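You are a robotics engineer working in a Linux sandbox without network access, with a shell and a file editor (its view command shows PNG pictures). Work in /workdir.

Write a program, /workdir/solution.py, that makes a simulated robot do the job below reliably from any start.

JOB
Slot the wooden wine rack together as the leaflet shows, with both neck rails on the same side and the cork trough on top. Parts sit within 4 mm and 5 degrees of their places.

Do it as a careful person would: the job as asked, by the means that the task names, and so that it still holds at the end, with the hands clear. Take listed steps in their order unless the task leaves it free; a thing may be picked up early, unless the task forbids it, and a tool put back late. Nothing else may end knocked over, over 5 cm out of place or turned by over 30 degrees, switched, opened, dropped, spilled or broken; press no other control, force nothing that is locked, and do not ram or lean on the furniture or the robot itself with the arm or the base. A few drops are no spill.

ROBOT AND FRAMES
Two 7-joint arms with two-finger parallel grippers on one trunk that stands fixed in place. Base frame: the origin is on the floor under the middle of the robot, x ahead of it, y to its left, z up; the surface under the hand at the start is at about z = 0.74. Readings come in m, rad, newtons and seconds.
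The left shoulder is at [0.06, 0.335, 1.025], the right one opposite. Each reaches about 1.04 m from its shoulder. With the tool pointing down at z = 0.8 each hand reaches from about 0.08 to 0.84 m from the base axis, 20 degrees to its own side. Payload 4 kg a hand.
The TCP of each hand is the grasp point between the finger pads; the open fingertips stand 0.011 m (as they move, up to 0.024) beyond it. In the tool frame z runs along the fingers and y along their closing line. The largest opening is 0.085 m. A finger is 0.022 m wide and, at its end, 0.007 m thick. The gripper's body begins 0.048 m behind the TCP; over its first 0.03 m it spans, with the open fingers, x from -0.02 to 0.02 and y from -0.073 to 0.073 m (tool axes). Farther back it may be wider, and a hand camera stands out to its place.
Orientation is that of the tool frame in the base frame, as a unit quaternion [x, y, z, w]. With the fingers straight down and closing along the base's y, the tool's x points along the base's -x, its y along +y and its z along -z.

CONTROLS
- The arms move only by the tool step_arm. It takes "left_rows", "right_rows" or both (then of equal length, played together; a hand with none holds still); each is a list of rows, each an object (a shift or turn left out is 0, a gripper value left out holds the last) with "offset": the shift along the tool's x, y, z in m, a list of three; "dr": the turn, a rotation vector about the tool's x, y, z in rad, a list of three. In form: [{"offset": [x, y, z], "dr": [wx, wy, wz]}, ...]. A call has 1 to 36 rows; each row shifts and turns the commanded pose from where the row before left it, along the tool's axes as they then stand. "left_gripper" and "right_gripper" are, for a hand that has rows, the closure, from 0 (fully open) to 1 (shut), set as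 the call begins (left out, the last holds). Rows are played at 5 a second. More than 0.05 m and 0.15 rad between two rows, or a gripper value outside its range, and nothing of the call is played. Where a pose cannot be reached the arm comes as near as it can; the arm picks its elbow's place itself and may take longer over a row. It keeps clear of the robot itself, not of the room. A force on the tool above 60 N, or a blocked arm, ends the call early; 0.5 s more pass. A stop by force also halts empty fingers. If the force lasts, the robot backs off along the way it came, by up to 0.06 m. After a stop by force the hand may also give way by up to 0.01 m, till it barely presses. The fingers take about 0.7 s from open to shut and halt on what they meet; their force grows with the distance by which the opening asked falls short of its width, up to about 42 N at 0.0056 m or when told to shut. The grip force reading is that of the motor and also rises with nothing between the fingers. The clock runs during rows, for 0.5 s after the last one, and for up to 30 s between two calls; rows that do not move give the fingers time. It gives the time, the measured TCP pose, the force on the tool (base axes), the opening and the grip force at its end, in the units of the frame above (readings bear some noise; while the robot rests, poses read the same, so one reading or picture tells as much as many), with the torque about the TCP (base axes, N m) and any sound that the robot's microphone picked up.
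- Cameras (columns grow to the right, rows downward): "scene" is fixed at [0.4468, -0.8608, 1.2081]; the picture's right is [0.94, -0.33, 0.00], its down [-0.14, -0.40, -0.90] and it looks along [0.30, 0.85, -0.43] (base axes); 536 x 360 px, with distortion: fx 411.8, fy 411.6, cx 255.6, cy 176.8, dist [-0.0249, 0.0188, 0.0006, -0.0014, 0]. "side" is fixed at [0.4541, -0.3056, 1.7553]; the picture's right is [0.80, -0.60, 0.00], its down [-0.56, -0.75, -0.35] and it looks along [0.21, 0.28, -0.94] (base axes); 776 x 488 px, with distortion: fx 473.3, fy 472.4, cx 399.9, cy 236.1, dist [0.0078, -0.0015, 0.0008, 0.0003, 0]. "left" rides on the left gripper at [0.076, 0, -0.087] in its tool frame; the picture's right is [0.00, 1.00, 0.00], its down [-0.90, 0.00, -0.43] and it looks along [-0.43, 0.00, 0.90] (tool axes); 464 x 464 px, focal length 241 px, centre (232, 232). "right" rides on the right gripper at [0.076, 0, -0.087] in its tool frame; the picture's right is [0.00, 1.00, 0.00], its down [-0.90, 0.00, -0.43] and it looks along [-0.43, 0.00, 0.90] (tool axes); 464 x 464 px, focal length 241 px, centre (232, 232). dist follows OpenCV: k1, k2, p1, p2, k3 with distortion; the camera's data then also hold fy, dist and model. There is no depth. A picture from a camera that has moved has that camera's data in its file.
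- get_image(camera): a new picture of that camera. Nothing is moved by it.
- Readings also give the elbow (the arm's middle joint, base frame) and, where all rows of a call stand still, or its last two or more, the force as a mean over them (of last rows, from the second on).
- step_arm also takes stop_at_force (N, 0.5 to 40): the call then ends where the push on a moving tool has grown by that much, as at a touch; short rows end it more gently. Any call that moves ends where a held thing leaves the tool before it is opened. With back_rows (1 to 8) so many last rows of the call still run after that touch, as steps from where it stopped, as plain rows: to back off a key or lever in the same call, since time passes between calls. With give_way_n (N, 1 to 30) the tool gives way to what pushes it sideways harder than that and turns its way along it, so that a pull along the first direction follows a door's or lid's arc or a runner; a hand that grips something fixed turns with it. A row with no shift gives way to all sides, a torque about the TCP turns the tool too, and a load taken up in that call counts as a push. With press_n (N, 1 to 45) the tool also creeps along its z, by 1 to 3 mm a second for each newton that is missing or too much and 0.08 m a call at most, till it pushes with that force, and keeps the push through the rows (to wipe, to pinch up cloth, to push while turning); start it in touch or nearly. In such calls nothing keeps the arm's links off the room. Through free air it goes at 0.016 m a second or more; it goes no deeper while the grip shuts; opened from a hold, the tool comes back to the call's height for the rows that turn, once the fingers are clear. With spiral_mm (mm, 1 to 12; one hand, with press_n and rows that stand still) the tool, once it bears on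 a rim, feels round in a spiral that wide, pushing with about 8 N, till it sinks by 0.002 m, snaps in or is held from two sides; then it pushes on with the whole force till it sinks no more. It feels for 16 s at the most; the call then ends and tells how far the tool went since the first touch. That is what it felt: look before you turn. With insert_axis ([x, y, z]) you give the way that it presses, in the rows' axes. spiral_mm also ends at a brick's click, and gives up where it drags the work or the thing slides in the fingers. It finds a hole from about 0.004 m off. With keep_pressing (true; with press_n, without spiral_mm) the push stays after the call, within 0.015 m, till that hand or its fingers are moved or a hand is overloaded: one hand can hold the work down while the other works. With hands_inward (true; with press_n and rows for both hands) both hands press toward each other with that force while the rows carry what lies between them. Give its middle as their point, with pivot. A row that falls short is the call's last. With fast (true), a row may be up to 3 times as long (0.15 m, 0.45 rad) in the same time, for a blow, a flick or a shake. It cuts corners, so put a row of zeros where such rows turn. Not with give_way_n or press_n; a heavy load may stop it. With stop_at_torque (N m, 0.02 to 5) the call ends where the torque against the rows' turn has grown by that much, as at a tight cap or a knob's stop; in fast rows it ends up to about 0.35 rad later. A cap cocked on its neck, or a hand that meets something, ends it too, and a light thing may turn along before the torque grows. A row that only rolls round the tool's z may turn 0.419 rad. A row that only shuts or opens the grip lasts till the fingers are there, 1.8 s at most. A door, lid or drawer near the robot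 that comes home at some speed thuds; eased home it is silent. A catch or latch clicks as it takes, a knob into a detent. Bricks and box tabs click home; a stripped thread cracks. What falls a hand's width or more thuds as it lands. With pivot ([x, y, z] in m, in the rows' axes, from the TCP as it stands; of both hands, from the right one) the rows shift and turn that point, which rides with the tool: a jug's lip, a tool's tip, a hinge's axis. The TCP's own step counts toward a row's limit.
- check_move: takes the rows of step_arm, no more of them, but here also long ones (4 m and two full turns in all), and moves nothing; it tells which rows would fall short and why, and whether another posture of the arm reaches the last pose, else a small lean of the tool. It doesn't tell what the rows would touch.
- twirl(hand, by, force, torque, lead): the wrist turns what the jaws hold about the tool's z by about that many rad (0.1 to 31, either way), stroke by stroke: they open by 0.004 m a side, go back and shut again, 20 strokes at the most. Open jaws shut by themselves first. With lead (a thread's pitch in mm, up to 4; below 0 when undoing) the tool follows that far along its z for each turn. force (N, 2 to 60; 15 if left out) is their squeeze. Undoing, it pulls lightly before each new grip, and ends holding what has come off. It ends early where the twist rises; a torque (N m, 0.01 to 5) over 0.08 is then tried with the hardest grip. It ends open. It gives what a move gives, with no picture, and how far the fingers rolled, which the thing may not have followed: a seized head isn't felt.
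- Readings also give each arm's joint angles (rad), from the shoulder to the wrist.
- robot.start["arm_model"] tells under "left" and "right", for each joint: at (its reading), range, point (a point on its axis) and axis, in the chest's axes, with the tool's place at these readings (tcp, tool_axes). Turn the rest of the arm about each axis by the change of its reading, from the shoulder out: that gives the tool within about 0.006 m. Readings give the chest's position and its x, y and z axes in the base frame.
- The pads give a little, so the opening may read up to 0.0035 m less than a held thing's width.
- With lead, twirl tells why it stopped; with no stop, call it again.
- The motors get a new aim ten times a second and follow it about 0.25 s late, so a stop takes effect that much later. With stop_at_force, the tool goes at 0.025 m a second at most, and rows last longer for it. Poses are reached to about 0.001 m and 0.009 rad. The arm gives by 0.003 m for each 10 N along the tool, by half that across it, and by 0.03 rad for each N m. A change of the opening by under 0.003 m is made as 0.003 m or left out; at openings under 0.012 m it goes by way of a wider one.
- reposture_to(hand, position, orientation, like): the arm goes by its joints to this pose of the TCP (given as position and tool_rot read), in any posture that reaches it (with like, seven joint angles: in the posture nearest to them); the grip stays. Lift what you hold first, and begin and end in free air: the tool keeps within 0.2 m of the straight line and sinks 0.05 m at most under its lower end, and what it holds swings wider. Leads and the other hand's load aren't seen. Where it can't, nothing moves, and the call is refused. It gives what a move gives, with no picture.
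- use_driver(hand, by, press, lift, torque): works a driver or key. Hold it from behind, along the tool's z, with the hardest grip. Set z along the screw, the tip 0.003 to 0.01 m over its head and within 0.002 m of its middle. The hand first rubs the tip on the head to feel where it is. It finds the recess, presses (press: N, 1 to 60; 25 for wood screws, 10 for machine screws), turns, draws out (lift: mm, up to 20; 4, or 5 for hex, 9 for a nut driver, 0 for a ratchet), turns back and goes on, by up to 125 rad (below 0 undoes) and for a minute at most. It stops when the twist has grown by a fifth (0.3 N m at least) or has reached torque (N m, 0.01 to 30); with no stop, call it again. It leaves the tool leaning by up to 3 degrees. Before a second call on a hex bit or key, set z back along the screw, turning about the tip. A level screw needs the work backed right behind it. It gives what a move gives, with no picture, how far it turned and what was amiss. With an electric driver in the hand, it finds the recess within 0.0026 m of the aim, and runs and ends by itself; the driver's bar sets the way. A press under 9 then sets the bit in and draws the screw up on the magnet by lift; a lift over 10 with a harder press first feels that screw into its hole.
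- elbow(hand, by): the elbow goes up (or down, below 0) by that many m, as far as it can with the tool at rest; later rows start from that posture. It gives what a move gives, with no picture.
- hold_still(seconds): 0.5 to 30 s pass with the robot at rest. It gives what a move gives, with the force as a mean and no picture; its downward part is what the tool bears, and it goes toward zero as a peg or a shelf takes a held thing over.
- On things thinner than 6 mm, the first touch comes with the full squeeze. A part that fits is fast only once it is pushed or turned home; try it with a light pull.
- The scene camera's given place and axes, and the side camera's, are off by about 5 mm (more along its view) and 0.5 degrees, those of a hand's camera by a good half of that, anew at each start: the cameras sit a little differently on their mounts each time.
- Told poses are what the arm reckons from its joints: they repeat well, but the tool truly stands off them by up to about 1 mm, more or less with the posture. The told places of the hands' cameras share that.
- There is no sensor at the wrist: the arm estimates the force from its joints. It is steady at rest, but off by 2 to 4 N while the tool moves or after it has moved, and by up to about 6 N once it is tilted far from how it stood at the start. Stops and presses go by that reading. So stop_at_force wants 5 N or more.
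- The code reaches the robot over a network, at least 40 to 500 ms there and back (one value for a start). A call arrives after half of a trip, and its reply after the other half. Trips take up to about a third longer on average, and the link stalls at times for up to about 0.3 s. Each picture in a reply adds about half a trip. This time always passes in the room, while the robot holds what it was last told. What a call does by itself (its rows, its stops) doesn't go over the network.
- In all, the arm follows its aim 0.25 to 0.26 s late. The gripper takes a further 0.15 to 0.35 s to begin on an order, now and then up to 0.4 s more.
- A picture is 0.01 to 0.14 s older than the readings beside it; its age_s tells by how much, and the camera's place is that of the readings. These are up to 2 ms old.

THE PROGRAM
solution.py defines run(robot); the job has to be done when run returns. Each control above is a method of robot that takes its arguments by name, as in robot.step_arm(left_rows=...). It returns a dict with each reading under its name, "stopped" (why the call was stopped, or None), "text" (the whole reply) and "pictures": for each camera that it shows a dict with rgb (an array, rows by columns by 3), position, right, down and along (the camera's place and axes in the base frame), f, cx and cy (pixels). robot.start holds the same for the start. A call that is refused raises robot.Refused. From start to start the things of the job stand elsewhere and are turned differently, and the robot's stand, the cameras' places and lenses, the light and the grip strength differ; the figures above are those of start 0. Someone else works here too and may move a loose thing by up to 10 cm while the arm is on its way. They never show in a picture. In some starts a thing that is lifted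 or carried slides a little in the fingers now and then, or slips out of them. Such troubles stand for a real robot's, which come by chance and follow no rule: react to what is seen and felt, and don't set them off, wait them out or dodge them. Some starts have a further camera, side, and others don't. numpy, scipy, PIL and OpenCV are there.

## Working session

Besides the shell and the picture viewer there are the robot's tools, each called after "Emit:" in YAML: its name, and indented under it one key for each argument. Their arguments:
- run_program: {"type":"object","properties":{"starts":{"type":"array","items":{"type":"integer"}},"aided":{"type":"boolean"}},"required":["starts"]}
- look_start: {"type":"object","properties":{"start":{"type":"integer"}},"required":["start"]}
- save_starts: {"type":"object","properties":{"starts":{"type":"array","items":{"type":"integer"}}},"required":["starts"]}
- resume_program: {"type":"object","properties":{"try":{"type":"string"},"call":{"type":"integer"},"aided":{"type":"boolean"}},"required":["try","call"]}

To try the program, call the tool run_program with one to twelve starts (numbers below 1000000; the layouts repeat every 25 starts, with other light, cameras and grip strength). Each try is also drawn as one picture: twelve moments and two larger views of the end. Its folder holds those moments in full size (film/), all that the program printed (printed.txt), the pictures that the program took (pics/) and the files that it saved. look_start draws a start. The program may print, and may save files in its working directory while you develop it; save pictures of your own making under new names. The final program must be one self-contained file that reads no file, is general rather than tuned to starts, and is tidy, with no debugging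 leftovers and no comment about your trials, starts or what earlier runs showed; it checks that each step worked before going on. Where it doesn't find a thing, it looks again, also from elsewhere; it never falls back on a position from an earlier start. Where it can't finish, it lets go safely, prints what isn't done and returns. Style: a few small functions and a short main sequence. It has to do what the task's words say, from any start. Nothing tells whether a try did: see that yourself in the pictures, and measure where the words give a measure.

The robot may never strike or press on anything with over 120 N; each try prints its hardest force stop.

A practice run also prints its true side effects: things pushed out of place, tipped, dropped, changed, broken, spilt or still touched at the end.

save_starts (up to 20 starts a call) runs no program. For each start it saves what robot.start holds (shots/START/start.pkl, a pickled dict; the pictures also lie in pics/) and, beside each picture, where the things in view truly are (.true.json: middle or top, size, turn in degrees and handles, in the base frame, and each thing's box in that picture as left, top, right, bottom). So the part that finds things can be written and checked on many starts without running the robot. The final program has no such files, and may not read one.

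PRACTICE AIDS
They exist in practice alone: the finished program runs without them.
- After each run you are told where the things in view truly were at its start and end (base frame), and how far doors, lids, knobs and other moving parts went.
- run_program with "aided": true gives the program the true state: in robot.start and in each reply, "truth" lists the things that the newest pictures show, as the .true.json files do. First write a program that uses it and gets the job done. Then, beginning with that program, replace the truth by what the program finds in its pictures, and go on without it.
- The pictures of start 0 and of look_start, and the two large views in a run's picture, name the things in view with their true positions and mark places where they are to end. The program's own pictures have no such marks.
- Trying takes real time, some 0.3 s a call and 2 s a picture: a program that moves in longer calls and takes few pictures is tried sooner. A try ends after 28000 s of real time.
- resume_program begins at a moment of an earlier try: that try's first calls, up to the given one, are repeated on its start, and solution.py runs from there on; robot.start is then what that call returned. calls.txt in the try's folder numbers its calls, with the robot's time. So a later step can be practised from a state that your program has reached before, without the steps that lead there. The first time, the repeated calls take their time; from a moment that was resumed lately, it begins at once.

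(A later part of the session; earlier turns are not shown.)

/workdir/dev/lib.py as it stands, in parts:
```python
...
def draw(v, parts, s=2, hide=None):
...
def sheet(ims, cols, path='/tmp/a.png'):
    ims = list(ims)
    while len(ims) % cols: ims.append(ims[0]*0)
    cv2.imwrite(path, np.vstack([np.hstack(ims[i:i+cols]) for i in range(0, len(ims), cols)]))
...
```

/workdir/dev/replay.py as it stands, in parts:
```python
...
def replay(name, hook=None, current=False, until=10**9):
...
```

Emit:
run_program:
  starts: [1,2,3,4,5,6,8,9,10,12,15,16]
  aided: true

```text
start 1: the program ran to its end; ended at 256 s after 160 calls; force stops 0; side effects: none; picture: runs/010_start1/film.png
truly, at the start (base frame, m): rack plinth middle [0.757, -0.006, 0.766], turned -89.0 degrees; neck rail middle [0.723, 0.168, 0.779], turned 1.0 degrees; belly rail middle [0.721, 0.288, 0.779], turned 1.0 degrees; rack side middle [0.73, -0.177, 0.805], turned 1.0 degrees; rack side middle [0.731, -0.225, 0.805], turned 1.0 degrees; neck rail middle [0.722, 0.228, 0.779], turned 1.0 degrees; belly rail middle [0.72, 0.348, 0.779], turned 1.0 degrees; rack side middle [0.732, -0.273, 0.805], turned 1.0 degrees; rack side middle [0.733, -0.321, 0.805], turned 1.0 degrees; cork trough middle [0.72, -0.402, 0.761], turned -174.0 degrees; door lever middle [0.389, 0.622, 1.021], turned to -0.0 degrees (shut 0.0, open 40.0)
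truly, at the end (base frame, m): rack plinth middle [0.719, -0.005, 0.766], turned -30.0 degrees; neck rail middle [0.761, 0.069, 0.789], turned -30.0 degrees; belly rail middle [0.677, -0.078, 0.789], turned -30.0 degrees; rack side middle [0.806, -0.054, 0.851], turned 60.0 degrees; rack side middle [0.633, 0.045, 0.851], turned 60.0 degrees; neck rail middle [0.761, 0.07, 0.913], turned -30.0 degrees; belly rail middle [0.722, 0.376, 0.762], turned 1.0 degrees; rack side middle [0.732, -0.273, 0.805], turned 1.0 degrees; rack side middle [0.733, -0.321, 0.805], turned 1.0 degrees; cork trough middle [0.72, -0.402, 0.761], turned -174.0 degrees; door lever middle [0.389, 0.622, 1.021], turned to -0.0 degrees (shut 0.0, open 40.0)
truly, parts that move: door lever turns from 0 (shut) to 40 (open) degrees: -0 at the start, -0 to -0 on the way, -0 at the end
Not done: the left hand didn't get there: stopped in row 5 (left hand): the held thing left the tool; the commanded pose is now the measured one
real 255 cpu 12

start 2: the program ran to its end; ended at 181 s after 99 calls; force stops 0; side effects: rack side00 is still touched; picture: runs/010_start2/film.png
truly, at the start (base frame, m): rack plinth middle [0.708, 0.009, 0.766], turned -93.0 degrees; neck rail middle [0.688, 0.186, 0.779], turned -3.0 degrees; belly rail middle [0.695, 0.305, 0.779], turned -3.0 degrees; rack side middle [0.668, -0.159, 0.805], turned -3.0 degrees; rack side middle [0.665, -0.207, 0.805], turned -3.0 degrees; neck rail middle [0.692, 0.246, 0.779], turned -3.0 degrees; belly rail middle [0.699, 0.365, 0.779], turned -3.0 degrees; rack side middle [0.663, -0.255, 0.805], turned -3.0 degrees; rack side middle [0.66, -0.303, 0.805], turned -3.0 degrees; cork trough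 middle [0.656, -0.359, 0.761], turned -3.0 degrees; blue work board middle [0.688, 0.01, 0.752], turned -93.0 degrees; door lever middle [0.339, 0.622, 1.021], turned to -0.0 degrees (shut 0.0, open 40.0)
truly, at the end (base frame, m): rack plinth middle [0.671, 0.015, 0.766], turned -30.0 degrees; neck rail middle [0.714, 0.088, 0.789], turned -30.0 degrees; belly rail middle [0.629, -0.059, 0.789], turned -30.0 degrees; rack side middle [0.567, -0.42, 1.047], turned 0.0 degrees; rack side middle [0.665, -0.207, 0.805], turned -3.0 degrees; neck rail middle [0.692, 0.245, 0.779], turned -3.0 degrees; belly rail middle [0.699, 0.365, 0.779], turned -3.0 degrees; rack side middle [0.663, -0.255, 0.805], turned -3.0 degrees; rack side middle [0.66, -0.303, 0.805], turned -3.0 degrees; cork trough middle [0.656, -0.36, 0.761], turned -3.0 degrees; door lever middle [0.339, 0.622, 1.021], turned to -0.0 degrees (shut 0.0, open 40.0)
truly, parts that move: door lever turns from 0 (shut) to 40 (open) degrees: -0 at the start, -0 to -0 on the way, -0 at the end
Not done: the right hand didn't get there: None
real 189 cpu 6

start 3: the simulator could not run this start; take another

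start 4: the program ran to its end; ended at 401 s after 222 calls; force stops 1, the hardest at 65 N; side effects: rack side11 is still touched; picture: runs/010_start4/film.png
truly, at the start (base frame, m): rack plinth middle [0.758, -0.105, 0.766], turned -93.0 degrees; neck rail middle [0.739, 0.071, 0.779], turned -3.0 degrees; belly rail middle [0.746, 0.191, 0.779], turned -3.0 degrees; rack side middle [0.719, -0.273, 0.805], turned -3.0 degrees; rack side middle [0.716, -0.321, 0.805], turned -3.0 degrees; neck rail middle [0.742, 0.131, 0.779], turned -3.0 degrees; belly rail middle [0.749, 0.251, 0.779], turned -3.0 degrees; rack side middle [0.713, -0.369, 0.805], turned -3.0 degrees; rack side middle [0.71, -0.417, 0.805], turned -3.0 degrees; cork trough middle [0.707, -0.474, 0.761], turned -3.0 degrees; door lever middle [0.389, 0.572, 1.021], turned to -0.0 degrees (shut 0.0, open 40.0)
truly, at the end (base frame, m): rack plinth middle [0.721, -0.101, 0.766], turned -30.0 degrees; neck rail middle [0.763, -0.028, 0.789], turned -30.0 degrees; belly rail middle [0.678, -0.175, 0.789], turned -30.0 degrees; rack side middle [0.807, -0.151, 0.851], turned 60.0 degrees; rack side middle [0.634, -0.052, 0.851], turned 60.0 degrees; neck rail middle [0.763, -0.028, 0.913], turned -30.0 degrees; belly rail middle [0.678, -0.175, 0.913], turned -30.0 degrees; rack side middle [0.807, -0.151, 0.975], turned 60.0 degrees; rack side middle [0.571, -0.421, 1.068], turned 0.0 degrees; cork trough middle [0.707, -0.474, 0.761], turned -3.0 degrees; door lever middle [0.389, 0.572, 1.021], turned to -0.0 degrees (shut 0.0, open 40.0)
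truly, parts that move: door lever turns from 0 (shut) to 40 (open) degrees: -0 at the start, -0 to -0 on the way, -0 at the end
Not done: the side isn't seen in the hand
real 428 cpu 21

start 5: the program ran to its end; ended at 240 s after 160 calls; force stops 0; side effects: none; picture: runs/010_start5/film.png
truly, at the start (base frame, m): rack plinth middle [0.746, -0.066, 0.766], turned 89.0 degrees; neck rail middle [0.687, 0.1, 0.779], turned -1.0 degrees; belly rail middle [0.689, 0.22, 0.779], turned -1.0 degrees; rack side middle [0.682, -0.245, 0.805], turned -1.0 degrees; rack side middle [0.682, -0.293, 0.805], turned -1.0 degrees; neck rail middle [0.688, 0.16, 0.779], turned -1.0 degrees; belly rail middle [0.689, 0.28, 0.779], turned -1.0 degrees; rack side middle [0.681, -0.341, 0.805], turned -1.0 degrees; rack side middle [0.68, -0.389, 0.805], turned -1.0 degrees; cork trough middle [0.68, -0.446, 0.761], turned -1.0 degrees; blue work board middle [0.695, -0.075, 0.752], turned -91.0 degrees; door lever middle [0.339, 0.572, 1.021], turned to -0.0 degrees (shut 0.0, open 40.0)
truly, at the end (base frame, m): rack plinth middle [0.676, -0.073, 0.766], turned 150.0 degrees; neck rail middle [0.718, 0.0, 0.789], turned -30.0 degrees; belly rail middle [0.633, -0.147, 0.789], turned -30.0 degrees; rack side middle [0.762, -0.123, 0.851], turned 60.0 degrees; rack side middle [0.589, -0.023, 0.851], turned 60.0 degrees; neck rail middle [0.718, 0.001, 0.913], turned -30.0 degrees; belly rail middle [0.693, 0.28, 0.779], turned -1.0 degrees; rack side middle [0.681, -0.341, 0.805], turned -1.0 degrees; rack side middle [0.68, -0.389, 0.805], turned -1.0 degrees; cork trough middle [0.68, -0.446, 0.761], turned -1.0 degrees; door lever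 middle [0.339, 0.572, 1.021], turned to -0.0 degrees (shut 0.0, open 40.0)
truly, parts that move: door lever turns from 0 (shut) to 40 (open) degrees: -0 at the start, -0 to -0 on the way, -0 at the end
Not done: the left hand didn't get there: stopped in row 4 (left hand): the held thing left the tool; the commanded pose is now the measured one
real 243 cpu 11

start 6: the program ran to its end; ended at 400 s after 210 calls; force stops 0; side effects: rack side11 is still touched; picture: runs/010_start6/film.png
truly, at the start (base frame, m): rack plinth middle [0.756, 0.027, 0.766], turned -105.0 degrees; neck rail middle [0.724, 0.176, 0.779], turned -1.0 degrees; belly rail middle [0.725, 0.296, 0.779], turned -1.0 degrees; rack side middle [0.72, -0.169, 0.805], turned -1.0 degrees; rack side middle [0.72, -0.217, 0.805], turned -1.0 degrees; neck rail middle [0.725, 0.236, 0.779], turned -1.0 degrees; belly rail middle [0.726, 0.356, 0.779], turned -1.0 degrees; rack side middle [0.719, -0.265, 0.805], turned -1.0 degrees; rack side middle [0.719, -0.313, 0.805], turned -1.0 degrees; cork trough middle [0.718, -0.37, 0.761], turned -1.0 degrees
truly, at the end (base frame, m): rack plinth middle [0.713, 0.001, 0.766], turned 150.0 degrees; neck rail middle [0.756, 0.075, 0.789], turned -30.0 degrees; belly rail middle [0.671, -0.072, 0.789], turned -30.0 degrees; rack side middle [0.8, -0.049, 0.851], turned 60.0 degrees; rack side middle [0.627, 0.051, 0.851], turned 60.0 degrees; neck rail middle [0.756, 0.075, 0.913], turned -30.0 degrees; belly rail middle [0.671, -0.072, 0.913], turned -30.0 degrees; rack side middle [0.8, -0.049, 0.975], turned 60.0 degrees; rack side middle [0.57, -0.421, 1.061], turned 0.0 degrees; cork trough middle [0.718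, -0.369, 0.761], turned -1.0 degrees; door lever middle [0.389, 0.622, 1.021], turned to -0.0 degrees (shut 0.0, open 40.0)
truly, parts that move: door lever turns from 0 (shut) to 40 (open) degrees: -0 at the start, -0 to -0 on the way, -0 at the end
Not done: the side isn't seen in the hand
real 429 cpu 19

start 8: the program ran to its end; ended at 349 s after 215 calls; force stops 0; side effects: rack side11 is still touched; picture: runs/010_start8/film.png
truly, at the start (base frame, m): rack plinth middle [0.718, 0.014, 0.766], turned -89.0 degrees; neck rail middle [0.686, 0.189, 0.779], turned 1.0 degrees; belly rail middle [0.684, 0.309, 0.779], turned 1.0 degrees; rack side middle [0.691, -0.156, 0.805], turned 1.0 degrees; rack side middle [0.691, -0.204, 0.805], turned 1.0 degrees; neck rail middle [0.685, 0.249, 0.779], turned 1.0 degrees; belly rail middle [0.683, 0.369, 0.779], turned 1.0 degrees; rack side middle [0.692, -0.252, 0.805], turned 1.0 degrees; rack side middle [0.693, -0.3, 0.805], turned 1.0 degrees; cork trough middle [0.718, -0.388, 0.761], turned 14.0 degrees; blue work board middle [0.698, 0.014, 0.752], turned -89.0 degrees
truly, at the end (base frame, m): rack plinth middle [0.682, 0.015, 0.766], turned -30.0 degrees; neck rail middle [0.725, 0.089, 0.789], turned -30.0 degrees; belly rail middle [0.64, -0.058, 0.789], turned -30.0 degrees; rack side middle [0.769, -0.034, 0.851], turned 60.0 degrees; rack side middle [0.596, 0.066, 0.851], turned 60.0 degrees; neck rail middle [0.725, 0.09, 0.913], turned -30.0 degrees; belly rail middle [0.641, -0.058, 0.913], turned -30.0 degrees; rack side middle [0.77, -0.034, 0.975], turned 60.0 degrees; rack side middle [0.571, -0.42, 1.079], turned 0.0 degrees; cork trough middle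 [0.718, -0.389, 0.761], turned 14.0 degrees; door lever middle [0.339, 0.672, 1.021], turned to -0.0 degrees (shut 0.0, open 40.0)
truly, parts that move: door lever turns from 0 (shut) to 40 (open) degrees: -0 at the start, -0 to -0 on the way, -0 at the end
Not done: the side isn't seen in the hand
real 374 cpu 20

start 9: the program ran to its end; ended at 104 s after 56 calls; force stops 0; side effects: none; picture: runs/010_start9/film.png
truly, at the start (base frame, m): rack plinth middle [0.751, -0.071, 0.766], turned -89.0 degrees; neck rail middle [0.675, 0.077, 0.779], turned 0.0 degrees; belly rail middle [0.675, 0.197, 0.779], turned 0.0 degrees; rack side middle [0.675, -0.268, 0.805], turned 0.0 degrees; rack side middle [0.675, -0.316, 0.805], turned 0.0 degrees; neck rail middle [0.675, 0.137, 0.779], turned 0.0 degrees; belly rail middle [0.675, 0.257, 0.779], turned 0.0 degrees; rack side middle [0.675, -0.364, 0.805], turned 0.0 degrees; rack side middle [0.675, -0.412, 0.805], turned 0.0 degrees; cork trough middle [0.675, -0.469, 0.761], turned 0.0 degrees; blue work board middle [0.685, -0.098, 0.752], turned -90.0 degrees
truly, at the end (base frame, m): rack plinth middle [0.668, -0.096, 0.766], turned -30.0 degrees; neck rail middle [0.675, 0.101, 0.767], turned 0.0 degrees; belly rail middle [0.675, 0.197, 0.779], turned 0.0 degrees; rack side middle [0.675, -0.267, 0.805], turned 0.0 degrees; rack side middle [0.675, -0.316, 0.805], turned 0.0 degrees; neck rail middle [0.675, 0.138, 0.779], turned 0.0 degrees; belly rail middle [0.675, 0.257, 0.779], turned 0.0 degrees; rack side middle [0.675, -0.364, 0.805], turned 0.0 degrees; rack side middle [0.675, -0.412, 0.805], turned 0.0 degrees; cork trough middle [0.675, -0.469, 0.761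], turned 0.0 degrees; door lever middle [0.339, 0.572, 1.021], turned to -0.0 degrees (shut 0.0, open 40.0)
truly, parts that move: door lever turns from 0 (shut) to 40 (open) degrees: -0 at the start, -0 to -0 on the way, -0 at the end
Not done: the left hand didn't get there: stopped in row 6 (left hand): the held thing left the tool; the commanded pose is now the measured one
real 88 cpu 3

start 10: the program ran to its end; ended at 367 s after 213 calls; force stops 1, the hardest at 66 N; side effects: rack side11 is still touched; picture: runs/010_start10/film.png
truly, at the start (base frame, m): rack plinth middle [0.71, -0.152, 0.766], turned -90.0 degrees; neck rail middle [0.682, 0.023, 0.779], turned 0.0 degrees; belly rail middle [0.682, 0.143, 0.779], turned 0.0 degrees; rack side middle [0.679, -0.322, 0.805], turned 0.0 degrees; rack side middle [0.679, -0.37, 0.805], turned 0.0 degrees; neck rail middle [0.682, 0.083, 0.779], turned 0.0 degrees; belly rail middle [0.683, 0.203, 0.779], turned 0.0 degrees; rack side middle [0.679, -0.418, 0.805], turned 0.0 degrees; rack side middle [0.678, -0.466, 0.805], turned 0.0 degrees; cork trough middle [0.678, -0.523, 0.761], turned 0.0 degrees; blue work board middle [0.69, -0.152, 0.752], turned -90.0 degrees
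truly, at the end (base frame, m): rack plinth middle [0.677, -0.145, 0.766], turned -30.0 degrees; neck rail middle [0.72, -0.071, 0.789], turned -30.0 degrees; belly rail middle [0.635, -0.218, 0.789], turned -30.0 degrees; rack side middle [0.764, -0.195, 0.851], turned 60.0 degrees; rack side middle [0.591, -0.095, 0.851], turned 60.0 degrees; neck rail middle [0.72, -0.071, 0.913], turned -30.0 degrees; belly rail middle [0.635, -0.218, 0.913], turned -30.0 degrees; rack side middle [0.764, -0.195, 0.975], turned 60.0 degrees; rack side middle [0.571, -0.42, 1.068], turned 0.0 degrees; cork trough middle [0.678, -0.523, 0.761], turned 0.0 degrees; door lever middle [0.339, 0.522, 1.021], turned to -0.0 degrees (shut 0.0, open 40.0)
truly, parts that move: door lever turns from 0 (shut) to 40 (open) degrees: -0 at the start, -0 to -0 on the way, -0 at the end
Not done: the side isn't seen in the hand
real 405 cpu 20

start 12: the program ran to its end; ended at 346 s after 220 calls; force stops 1, the hardest at 63 N; side effects: rack side11 is still touched; picture: runs/010_start12/film.png
truly, at the start (base frame, m): rack plinth middle [0.723, -0.011, 0.766], turned -90.0 degrees; neck rail middle [0.694, 0.164, 0.779], turned 0.0 degrees; belly rail middle [0.695, 0.284, 0.779], turned 0.0 degrees; rack side middle [0.692, -0.181, 0.805], turned 0.0 degrees; rack side middle [0.692, -0.229, 0.805], turned 0.0 degrees; neck rail middle [0.695, 0.224, 0.779], turned 0.0 degrees; belly rail middle [0.695, 0.344, 0.779], turned 0.0 degrees; rack side middle [0.691, -0.277, 0.805], turned 0.0 degrees; rack side middle [0.691, -0.325, 0.805], turned 0.0 degrees; cork trough middle [0.721, -0.417, 0.76], turned 171.0 degrees; blue work board middle [0.703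, -0.011, 0.752], turned -90.0 degrees
truly, at the end (base frame, m): rack plinth middle [0.688, -0.008, 0.766], turned -30.0 degrees; neck rail middle [0.731, 0.065, 0.789], turned -30.0 degrees; belly rail middle [0.645, -0.082, 0.789], turned -30.0 degrees; rack side middle [0.775, -0.058, 0.851], turned 60.0 degrees; rack side middle [0.602, 0.042, 0.851], turned 60.0 degrees; neck rail middle [0.731, 0.065, 0.913], turned -30.0 degrees; belly rail middle [0.646, -0.082, 0.913], turned -30.0 degrees; rack side middle [0.775, -0.058, 0.975], turned 60.0 degrees; rack side middle [0.571, -0.421, 1.075], turned 0.0 degrees; cork trough middle [0.722, -0.417, 0.76], turned 171.0 degrees; door lever middle [0.339, 0.622, 1.021], turned to -0.0 degrees (shut 0.0, open 40.0)
truly, parts that move: door lever turns from 0 (shut) to 40 (open) degrees: -0 at the start, -0 to -0 on the way, -0 at the end
Not done: the side isn't seen in the hand
real 391 cpu 19

start 15: the program ran to its end; ended at 205 s after 99 calls; force stops 0; side effects: none; picture: runs/010_start15/film.png
truly, at the start (base frame, m): rack plinth middle [0.745, -0.004, 0.766], turned 82.0 degrees; neck rail middle [0.686, 0.138, 0.779], turned -3.0 degrees; belly rail middle [0.693, 0.258, 0.779], turned -3.0 degrees; rack side middle [0.668, -0.207, 0.805], turned -3.0 degrees; rack side middle [0.665, -0.255, 0.805], turned -3.0 degrees; neck rail middle [0.69, 0.198, 0.779], turned -3.0 degrees; belly rail middle [0.696, 0.318, 0.779], turned -3.0 degrees; rack side middle [0.663, -0.302, 0.805], turned -3.0 degrees; rack side middle [0.66, -0.35, 0.805], turned -3.0 degrees; cork trough middle [0.657, -0.407, 0.761], turned -3.0 degrees; blue work board middle [0.687,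 -0.037, 0.752], turned -93.0 degrees
truly, at the end (base frame, m): rack plinth middle [0.668, -0.034, 0.766], turned -30.0 degrees; neck rail middle [0.711, 0.04, 0.789], turned -30.0 degrees; belly rail middle [0.626, -0.107, 0.789], turned -30.0 degrees; rack side middle [0.669, -0.206, 0.805], turned -3.0 degrees; rack side middle [0.665, -0.254, 0.805], turned -3.0 degrees; neck rail middle [0.69, 0.198, 0.779], turned -3.0 degrees; belly rail middle [0.696, 0.318, 0.779], turned -3.0 degrees; rack side middle [0.663, -0.302, 0.805], turned -3.0 degrees; rack side middle [0.66, -0.35, 0.805], turned -3.0 degrees; cork trough middle [0.657, -0.407, 0.761], turned -3.0 degrees; door lever middle [0.339, 0.622, 1.021], turned to -0.0 degrees (shut 0.0, open 40.0)
truly, parts that move: door lever turns from 0 (shut) to 40 (open) degrees: -0 at the start, -0 to -0 on the way, -0 at the end
Not done: the right hand didn't get there: stopped in row 5 (right hand): the held thing left the tool; the commanded pose is now the measured one
real 193 cpu 6

start 16: the program ran to its end; ended at 188 s after 113 calls; force stops 0; side effects: rack side00 is still touched; picture: runs/010_start16/film.png
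truly, at the start (base frame, m): rack plinth middle [0.707, 0.013, 0.766], turned 80.0 degrees; neck rail middle [0.682, 0.167, 0.779], turned -3.0 degrees; belly rail middle [0.689, 0.287, 0.779], turned -3.0 degrees; rack side middle [0.664, -0.177, 0.805], turned -3.0 degrees; rack side middle [0.661, -0.225, 0.805], turned -3.0 degrees; neck rail middle [0.685, 0.227, 0.779], turned -3.0 degrees; belly rail middle [0.692, 0.347, 0.779], turned -3.0 degrees; rack side middle [0.659, -0.273, 0.805], turned -3.0 degrees; rack side middle [0.656, -0.321, 0.805], turned -3.0 degrees; cork trough middle [0.653, -0.378, 0.761], turned -3.0 degrees; blue work board middle [0.683, -0.008, 0.752], turned -93.0 degrees
truly, at the end (base frame, m): rack plinth middle [0.665, -0.008, 0.766], turned -30.0 degrees; neck rail middle [0.708, 0.065, 0.789], turned -30.0 degrees; belly rail middle [0.622, -0.082, 0.789], turned -30.0 degrees; rack side middle [0.568, -0.421, 1.056], turned 0.0 degrees; rack side middle [0.662, -0.225, 0.805], turned -3.0 degrees; neck rail middle [0.685, 0.227, 0.779], turned -3.0 degrees; belly rail middle [0.692, 0.347, 0.779], turned -3.0 degrees; rack side middle [0.659, -0.273, 0.805], turned -3.0 degrees; rack side middle [0.656, -0.321, 0.805], turned -3.0 degrees; cork trough middle [0.653, -0.378, 0.761], turned -3.0 degrees
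truly, parts that move: door lever turns from 0 (shut) to 40 (open) degrees: -0 at the start, -0 to -0 on the way, -0 at the end
Not done: the right hand didn't get there: None
real 215 cpu 7
```

```bash
cd /workdir
for s in 1 5 9 15; do grep -B1 "left the tool" runs/010_start$s/log.txt | cut -c1-150; done; for s in 2 16; do echo; grep -B14 -A0 "get_image\|didn" runs/010_start$s/log.txt | head -0; awk '/o12.0/{l=NR} {a[NR]=$0} END{}' runs/010_start$s/log.txt; done; tail -30 runs/010_start2/log.txt | head -14 | cut -c1-250; echo; tail -30 runs/010_start16/log.txt | head -14 | cut -c1-250
```

```text
  140 t221 step l n1 [721.6 347.6 792.6|1.0 -35.1 179.9] F[0.0, 1.6, -0.2] o12.1 g21 e[0.37, 0.33, 1.31] 
  141 t222 step l n26 [721.2 347.5 913.0|1.0 -35.0 179.9] F[-1.5, 1.3, 0.3] o0.0 g15 e[0.3, 0.43, 1.35] stopped in row 5 (left hand): the held thing l
  140 t205 step l n1 [690.4 280.3 792.1|-0.7 -34.9 179.9] F[-1.0, 0.6, -0.5] o11.9 g26 e[0.36, 0.32, 1.32] 
  141 t206 step l n26 [690.6 279.5 898.3|-0.7 -34.9 179.9] F[0.2, 0.1, 0.2] o0.0 g20 e[0.29, 0.25, 1.37] stopped in row 4 (left hand): the held thing 
  36 t67 step l n1 [676.0 78.0 791.1|-0.1 -34.9 -179.7] F[1.1, -0.9, 2.8] o11.9 g43 e[0.31, 0.12, 1.29] 
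  37 t69 step l n9 [695.2 22.9 847.6|-16.6 -34.8 -179.2] F[0.9, 1.3, 2.7] o0.0 g35 e[0.33, 0.19, 1.32] stopped in row 6 (left hand): the held thing le
  79 t163 step r n1 [667.8 -205.4 851.9|-3.1 -34.9 -180.0] F[0.7, 1.8, 0.3] o12.0 g38 e[0.33, -0.31, 1.35] 
  80 t165 step r n17 [669.7 -202.9 941.9|-1.7 -34.9 -179.8] F[0.3, 0.2, 1.6] o0.0 g30 e[0.29, -0.35, 1.38] stopped in row 5 (right hand): the held thi


#60 measure belly rail [629.3 -59.7 836.1|-30.0 -0.2 -0.0] 0.89(151)/0.93(318) plinth [672.2 14.1 765.9|59.7 0.0 0.1] 0.87(268)/0.88(277) held=[-0.2, -0.4, 0.7, 4.6, -0.4, 3.0]
  61 t114 step l n5 [629.4 -59.5 827.7|-29.7 -35.1 179.4] F[1.7, 0.2, -0.8] o12.2 g32 e[0.3, 0.15, 1.32] 
#63 measure belly rail [629.2 -60.0 817.7|-30.0 -0.2 -0.2] 0.92(153)/0.77(307) plinth [672.4 14.0 765.9|59.7 -0.0 0.1] 0.95(251)/0.84(258) held=[0.0, -0.2, 0.1, -2.2, 0.0, 0.2]
#63 above off=[-0.1, -0.6, 28.8, -3.5, -5.6, 5.3]
  64 t118 step l n16 [629.5 -59.3 799.3|-30.1 -34.8 179.5] F[-0.1, 0.6, -1.0] o12.2 g32 e[0.32, 0.14, 1.3] 
#66 measure belly rail [629.3 -59.6 789.7|-30.3 0.1 -0.0] 0.93(153)/0.92(251) plinth [672.6 14.2 766.1|59.6 0.1 0.3] 0.90(187)/0.84(205) held=[-0.0, 0.1, 0.4, 1.5, 2.2, 0.3]
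#66 down off=[-0.0, -0.6, 0.4, 0.7, -2.7, 1.9]
  67 t121 step l n1 [629.6 -59.4 799.5|-30.2 -34.8 179.3] F[0.0, 0.4, -0.5] o23.6 g0 e[0.32, 0.14, 1.3] 
  68 t122 step l n4 [629.5 -59.6 859.0|-30.2 -34.8 179.5] F[0.1, 0.6, -1.9] o23.6 g0 e[0.29, 0.16, 1.33] 
#70 seated belly rail [629.4 -59.6 789.3|-30.2 0.0 0.4] 0.95(176)/0.95(335) plinth [672.6 14.4 765.8|59.7 0.1 0.1] 0.89(303)/0.83(232) off=[0.0, -0.7, 0.3, 9.1, -1.5, 1.5]
  71 t126 step l n8 [630.8 -58.6 1100.4|-30.1 -34.8 179.5] F[-0.3, -0.4, -0.5] o23.6 g0 e[0.22, 0.21, 1.39] 
  72 t129 step l n11 [579.5 321.0 1099.7|0.2 -19.8 179.7] F[-0.9, 0.5, -0.7] o23.6 g0 e[0.16, 0.31, 1.43] 
  73 t130 step r n2 [526.5 -238.6 921.4|60.1 -49.9 179.8] F[0.1, -1.4, -0.5] o85.1 g0 e[0.21, -0.58, 1.33] 
  74 t134 step r n10 [668.1 -159.5 921.2|-3.0 -35.1 179.9] F[0.5, 3.4, -0.2] o24.3 g0 e[0.3, -0.31, 1.37] 

  75 t127 step l n6 [623.0 -81.7 829.6|-30.2 -34.5 179.9] F[0.5, -1.3, -1.0] o12.0 g21 e[0.32, 0.16, 1.31] 
#77 measure belly rail [623.7 -81.6 817.1|-30.4 0.5 0.2] 0.90(150)/0.82(298) plinth [665.8 -8.3 766.0|59.7 -0.3 0.2] 0.93(271)/0.83(251) held=[0.6, 0.1, 0.4, 0.2, 0.6, -1.2]
#77 above off=[0.5, 0.8, 28.6, -1.2, 4.4, -0.9]
  78 t131 step l n16 [622.6 -82.0 802.4|-30.2 -34.9 179.9] F[-1.3, -0.4, 2.2] o12.0 g21 e[0.32, 0.14, 1.3] 
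#80 measure belly rail [622.8 -81.7 789.1|-30.4 0.1 0.1] 0.92(150)/0.87(250) plinth [666.0 -7.8 765.6|59.6 -0.1 0.2] 0.92(205)/0.84(193) held=[-0.5, -0.1, -0.8, -2.4, 0.5, 0.9]
#80 down off=[0.1, -0.6, 0.6, 0.8, -2.1, 0.8]
  81 t133 step l n1 [622.8 -82.0 801.0|-30.3 -34.7 180.0] F[-0.6, -0.7, 0.8] o23.6 g0 e[0.32, 0.14, 1.3] 
  82 t135 step l n4 [622.1 -82.5 861.3|-30.2 -34.9 179.9] F[-1.1, 0.3, -0.7] o23.6 g0 e[0.31, 0.18, 1.33] 
#84 seated belly rail [622.7 -81.5 788.7|-30.4 -0.2 0.2] 0.96(182)/0.91(330) plinth [665.8 -7.6 765.6|59.6 0.0 0.1] 0.95(307)/0.84(235) off=[0.2, -0.6, -0.0, 3.8, -4.6, 0.8]
  85 t138 step l n7 [622.3 -82.5 1099.7|-30.3 -34.7 180.0] F[-2.5, -1.1, -0.3] o23.6 g0 e[0.27, 0.25, 1.38] 
  86 t140 step l n12 [579.7 319.5 1100.8|0.1 -19.8 -179.9] F[-1.2, -1.4, 1.4] o23.6 g0 e[0.17, 0.37, 1.43] 
  87 t142 step r n2 [519.2 -258.6 920.6|60.3 -49.9 179.7] F[-2.6, -1.9, -2.6] o85.2 g0 e[0.24, -0.45, 1.39] 
  88 t144 step r n10 [664.3 -176.7 920.4|-3.1 -35.2 -179.7] F[-3.2, -0.6, -0.9] o23.6 g0 e[0.28, -0.27, 1.38] 
  89 t148 step l n13 [597.9 30.6 950.2|-29.9 -49.9 180.0] F[-2.0, -1.2, 0.9] o85.2 g0 e[0.21, 0.21, 1.4] 
```

```bash
cd /workdir; for s in 4 6 8 10 12; do echo == $s; tail -26 runs/010_start$s/log.txt | grep -A9 "step r n1 .*o1[12]" | cut -c1-330; done
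```

```text
== 4
== 6
  178 t335 step r n1 [717.9 -312.8 839.7|-0.4 -34.6 179.6] F[0.6, -1.7, 0.7] o12.0 g28 e[0.34, -0.17, 1.29] 
  179 t342 step r n29 [624.0 53.9 1051.4|59.9 -34.2 -179.8] F[0.3, 0.3, -2.4] o12.0 g28 e[0.23, -0.13, 1.36] 
#181 measure side [623.8 53.8 1017.1|60.1 0.6 0.5] 0.73(132)/0.87(336) plinth [715.4 -1.3 757.0|59.8 1.1 0.7] 0.82(105)/0.85(93) held=[-0.5, -0.2, -0.6, 8.7, -1.1, 0.4]
  182 t346 step r n7 [631.0 54.1 1033.4|59.4 -34.6 -179.6] F[-0.5, 0.3, 5.6] o12.0 g28 e[0.24, -0.13, 1.35] 
#184 measure side [627.3 48.4 997.4|59.4 0.2 0.5] 0.61(112)/0.86(325) plinth [721.5 -4.8 744.1|60.3 0.9 1.9] 0.36(58)/0.63(115) held=[-6.8, 0.1, -1.7, -3.9, 1.7, -4.6]
#184 above off=[-7.0, 9.2, 43.4, -25.3, -11.2, -15.9]
  185 t350 step r n24 [634.3 54.6 1033.4|59.1 -34.6 -178.7] F[-0.9, 1.4, -0.2] o12.0 g28 e[0.24, -0.13, 1.35] stopped in row 7 (right hand): the force on the tool changed by as much as was asked; the commanded pose now lies on the row's line, as far along as the tool got
#187 measure side [631.0 51.4 997.3|59.5 0.0 1.4] 0.66(118)/0.87(337) plinth [720.8 -12.2 734.7|61.1 1.0 3.4] 0.00(0)/0.39(176) held=[2.4, 0.4, -0.2, 2.0, -4.8, -2.5]
#187 down off=[1.8, 2.9, 53.9, -34.6, -18.2, -27.3]
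  188 t354 step r n5 [634.4 54.1 1072.2|59.1 -34.7 -178.8] F[0.1, 0.6, -1.9] o12.0 g28 e[0.24, -0.14, 1.36] 
== 8
  180 t287 step r n1 [691.7 -300.1 839.6|0.8 -35.0 179.7] F[2.2, -0.1, -1.2] o11.9 g35 e[0.33, -0.29, 1.35] 
  181 t294 step r n28 [596.0 68.5 1055.6|60.0 -34.5 179.5] F[-1.5, 0.7, -3.2] o11.9 g35 e[0.22, -0.18, 1.38] 
#183 measure side [595.4 67.2 1022.4|59.7 1.3 -0.2] 0.91(119)/0.93(80) plinth [680.5 16.8 772.6|60.0 0.5 0.3] 0.85(145)/0.74(93) held=[-1.1, 0.7, 1.8, 4.9, 13.1, -3.0]
  184 t297 step r n6 [597.7 70.6 1031.4|59.8 -35.0 -179.8] F[-2.1, 0.5, -0.3] o11.9 g35 e[0.22, -0.17, 1.38] 
#186 measure side [597.1 68.6 999.9|59.9 1.3 0.3] 0.89(123)/0.75(102) plinth [683.1 17.4 780.0|61.4 1.1 1.2] 0.58(140)/0.41(71) held=[-0.9, -0.6, 1.6, -0.6, 7.7, 0.4]
#186 above off=[-3.8, 5.4, 27.2, -13.9, 2.2, -26.2]
  187 t302 step r n20 [604.6 70.3 1022.2|60.1 -35.6 -178.5] F[-3.1, -1.0, 0.4] o11.9 g35 e[0.24, -0.18, 1.37] stopped in row 15 (right hand): the force on the tool changed by as much as was asked; the commanded pose now lies on the row's line, as far along as the tool got
#189 measure side [604.3 70.9 987.1|60.5 -0.3 1.4] 0.90(122)/0.91(116) plinth [683.7 24.8 790.3|60.6 1.3 2.1] 0.27(145)/0.34(58) held=[2.1, 0.3, -3.5, -1.4, -16.4, -9.0]
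#189 down off=[-9.9, 0.8, 27.3, -12.8, -27.0, -2.0]
  190 t305 step r n5 [604.5 71.5 1060.9|61.0 -35.1 -178.9] F[-1.0, 0.5, -3.1] o11.9 g35 e[0.23, -0.18, 1.38] 
== 10
  181 t307 step r n1 [679.0 -466.1 840.4|-0.0 -35.0 179.8] F[-1.9, 1.6, -0.5] o12.1 g20 e[0.3, -0.48, 1.34] 
  182 t313 step r n28 [590.3 -93.2 1052.6|60.3 -34.7 179.5] F[0.0, 0.1, -1.7] o12.1 g21 e[0.29, -0.47, 1.35] 
#184 measure side [590.0 -94.3 1017.4|60.1 -0.2 -0.5] 0.96(119)/0.92(303) plinth [676.3 -146.5 770.8|59.7 0.7 -0.5] 0.91(218)/0.50(52) held=[-0.2, -0.2, -0.3, -0.8, -11.2, 4.2]
  185 t317 step r n8 [594.9 -94.3 1023.2|59.9 -34.0 179.4] F[-1.5, 0.2, 0.6] o12.1 g21 e[0.3, -0.47, 1.34] 
#187 measure side [594.7 -95.5 987.7|59.8 0.2 -0.4] 0.94(123)/0.91(287) plinth [677.5 -149.8 777.2|59.2 1.9 -1.8] 0.60(202)/0.81(36) held=[0.4, -0.1, -0.4, 2.2, -4.5, 1.4]
#187 above off=[-4.2, 1.6, 33.2, 23.0, -29.3, 9.2]
  188 t320 step r n25 [595.0 -93.6 1023.2|60.3 -33.5 178.8] F[-2.3, 0.3, 1.0] o12.1 g21 e[0.3, -0.47, 1.35] stopped in row 5 (right hand): the force on the tool changed by as much as was asked; the commanded pose now lies on the row's line, as far along as the tool got
#190 measure side [595.0 -95.2 987.5|59.9 0.3 -0.8] 0.92(125)/0.89(292) plinth [686.9 -151.4 775.1|59.6 0.3 -2.9] 0.65(136)/0.83(23) held=[0.0, -0.1, -0.2, 1.8, -8.8, 1.5]
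#190 down off=[-2.0, 14.9, 54.9, 36.5, -1.4, 6.0]
  191 t324 step r n5 [595.0 -93.8 1061.7|60.3 -33.4 178.7] F[-0.5, 0.0, -2.1] o12.1 g21 e[0.29, -0.46, 1.36] 
== 12
  188 t289 step r n1 [691.5 -324.6 839.6|-0.6 -34.9 -179.6] F[-1.2, 2.0, 0.1] o12.0 g34 e[0.33, -0.21, 1.32] 
  189 t296 step r n28 [605.5 46.3 1055.7|59.3 -34.0 -179.0] F[-0.8, 1.0, -3.0] o12.0 g34 e[0.22, -0.15, 1.37] 
#191 measure side [605.3 46.2 1017.2|59.8 -1.1 0.5] 0.87(114)/0.78(361) plinth [685.4 -2.2 787.6|58.9 1.2 0.3] 0.67(132)/0.56(50) held=[1.2, 0.1, -4.7, -2.4, -36.5, -0.4]
  192 t300 step r n12 [606.9 45.3 1032.6|58.9 -33.9 -179.6] F[-11.8, -4.8, 29.2] o12.0 g33 e[0.22, -0.15, 1.37] 
#194 measure side [606.9 45.5 994.4|59.2 -3.8 0.5] 0.92(120)/0.82(364) plinth [694.9 1.7 792.4|56.1 -2.1 -0.2] 0.58(164)/0.11(9) held=[0.4, 0.3, 0.3, 8.4, -51.1, 1.5]
#194 above off=[0.3, 9.2, 48.1, 14.6, -31.3, 54.3]
  195 t304 step r n36 [610.8 47.5 1014.3|58.1 -34.1 -179.7] F[-4.8, 1.9, 0.6] o12.0 g34 e[0.23, -0.16, 1.37] stopped in row 14 (right hand): the force on the tool changed by as much as was asked; the commanded pose now lies on the row's line, as far along as the tool got
#197 measure side [610.1 46.7 978.7|58.5 -4.0 0.2] 0.47(112)/0.65(326) plinth [696.9 -2.3 793.8|53.5 -2.1 -0.1] 0.17(153)/0.19(72) held=[-1.2, 0.1, 2.7, -3.5, 1.3, 1.9]
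#197 down off=[-0.9, 20.1, 29.8, 10.2, -34.5, 85.7]
  198 t307 step r n5 [610.9 47.5 1052.0|58.3 -34.0 -179.7] F[-3.3, 2.2, -2.1] o12.0 g34 e[0.22, -0.17, 1.38] 
```

```bash
cd /workdir; cat > /tmp/r.py <<'E'
exec(open('/workdir/dev/replay.py').read())
ims=[]
def hook(tag,n,parts,views,others):
    if n==191 and tag=='measure': ims.extend(draw(v,parts,2,others) for v in views)
G=replay('010_start12',hook,until=191); sheet(ims,2)
E
python3 /tmp/r.py; grep -n "seated" runs/010_start12/log.txt | cut -c1-200 | tail -3; tail -22 runs/010_start2/log.txt | head -10 | cut -c1-200; grep -A6 "^  89 t148" runs/010_start16/log.txt | cut -c1-200 | tail -3
```

```text
stop: until
123:#140 seated neck rail [729.5 67.0 914.5|-30.1 0.0 0.6] 0.90(161)/0.94(343) plinth [687.1 -6.4 767.7|60.1 0.3 0.2] 0.85(318)/0.76(441) off=[-0.4, -1.0, 0.2, 14.1, -4.0, -3.7]
142:#161 seated belly rail [644.3 -80.7 914.3|-29.9 0.1 0.2] 0.92(186)/0.95(369) plinth [685.7 -7.8 768.9|60.2 0.4 0.3] 0.76(295)/0.76(182) off=[-0.6, 0.1, -2.1, 10.4, -2.9, -1.9]
160:#181 seated side [774.2 -57.3 975.3|60.0 -0.2 -0.6] 0.95(160)/0.92(368) plinth [686.9 -6.4 778.1|59.9 1.1 0.5] 0.46(142)/0.74(255) off=[-4.6, -0.7, 0.2, -19.6, -22.1, 1.7]
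  68 t122 step l n4 [629.5 -59.6 859.0|-30.2 -34.8 179.5] F[0.1, 0.6, -1.9] o23.6 g0 e[0.29, 0.16, 1.33] 
#70 seated belly rail [629.4 -59.6 789.3|-30.2 0.0 0.4] 0.95(176)/0.95(335) plinth [672.6 14.4 765.8|59.7 0.1 0.1] 0.89(303)/0.83(232) off=[0.0, -0.7, 0.3, 9.1, -1.5, 1.5]
  71 t126 step l n8 [630.8 -58.6 1100.4|-30.1 -34.8 179.5] F[-0.3, -0.4, -0.5] o23.6 g0 e[0.22, 0.21, 1.39] 
  72 t129 step l n11 [579.5 321.0 1099.7|0.2 -19.8 179.7] F[-0.9, 0.5, -0.7] o23.6 g0 e[0.16, 0.31, 1.43] 
  73 t130 step r n2 [526.5 -238.6 921.4|60.1 -49.9 179.8] F[0.1, -1.4, -0.5] o85.1 g0 e[0.21, -0.58, 1.33] 
  74 t134 step r n10 [668.1 -159.5 921.2|-3.0 -35.1 179.9] F[0.5, 3.4, -0.2] o24.3 g0 e[0.3, -0.31, 1.37] 
  75 t137 step l n12 [604.3 53.6 950.7|-30.0 -50.1 -179.9] F[1.2, 0.3, -2.1] o85.1 g0 e[0.26, 0.3, 1.4] 
#76 confirm side [668.3 -160.0 806.1|-3.4 0.0 0.0] 0.89(172)
  77 t139 step r n3 [668.1 -160.1 886.6|-3.4 -34.9 179.7] F[-0.1, 3.3, 0.5] o24.3 g0 e[0.31, -0.29, 1.36] 
  78 t141 step r n8 [667.8 -159.6 851.7|-3.4 -34.9 179.7] F[1.0, 2.4, 1.2] o24.3 g0 e[0.33, -0.27, 1.34] 
  92 t151 step r n8 [664.5 -176.7 851.7|-3.0 -35.2 -179.8] F[-3.4, -0.8, 0.0] o23.6 g0 e[0.3, -0.22, 1.35] 
  93 t153 step r n1 [664.5 -176.8 851.7|-3.0 -35.3 -179.9] F[-3.4, -0.7, 0.0] o12.0 g22 e[0.3, -0.22, 1.35] 
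  94 t157 step r n16 [739.3 -76.8 941.3|49.9 -35.0 179.7] F[-3.0, -2.2, -2.4] o12.0 g21 e[0.45, -0.46, 1.13] right hand out of reach, approached as far as the arm can: row 14 (row 14: joint 7 at its e
```

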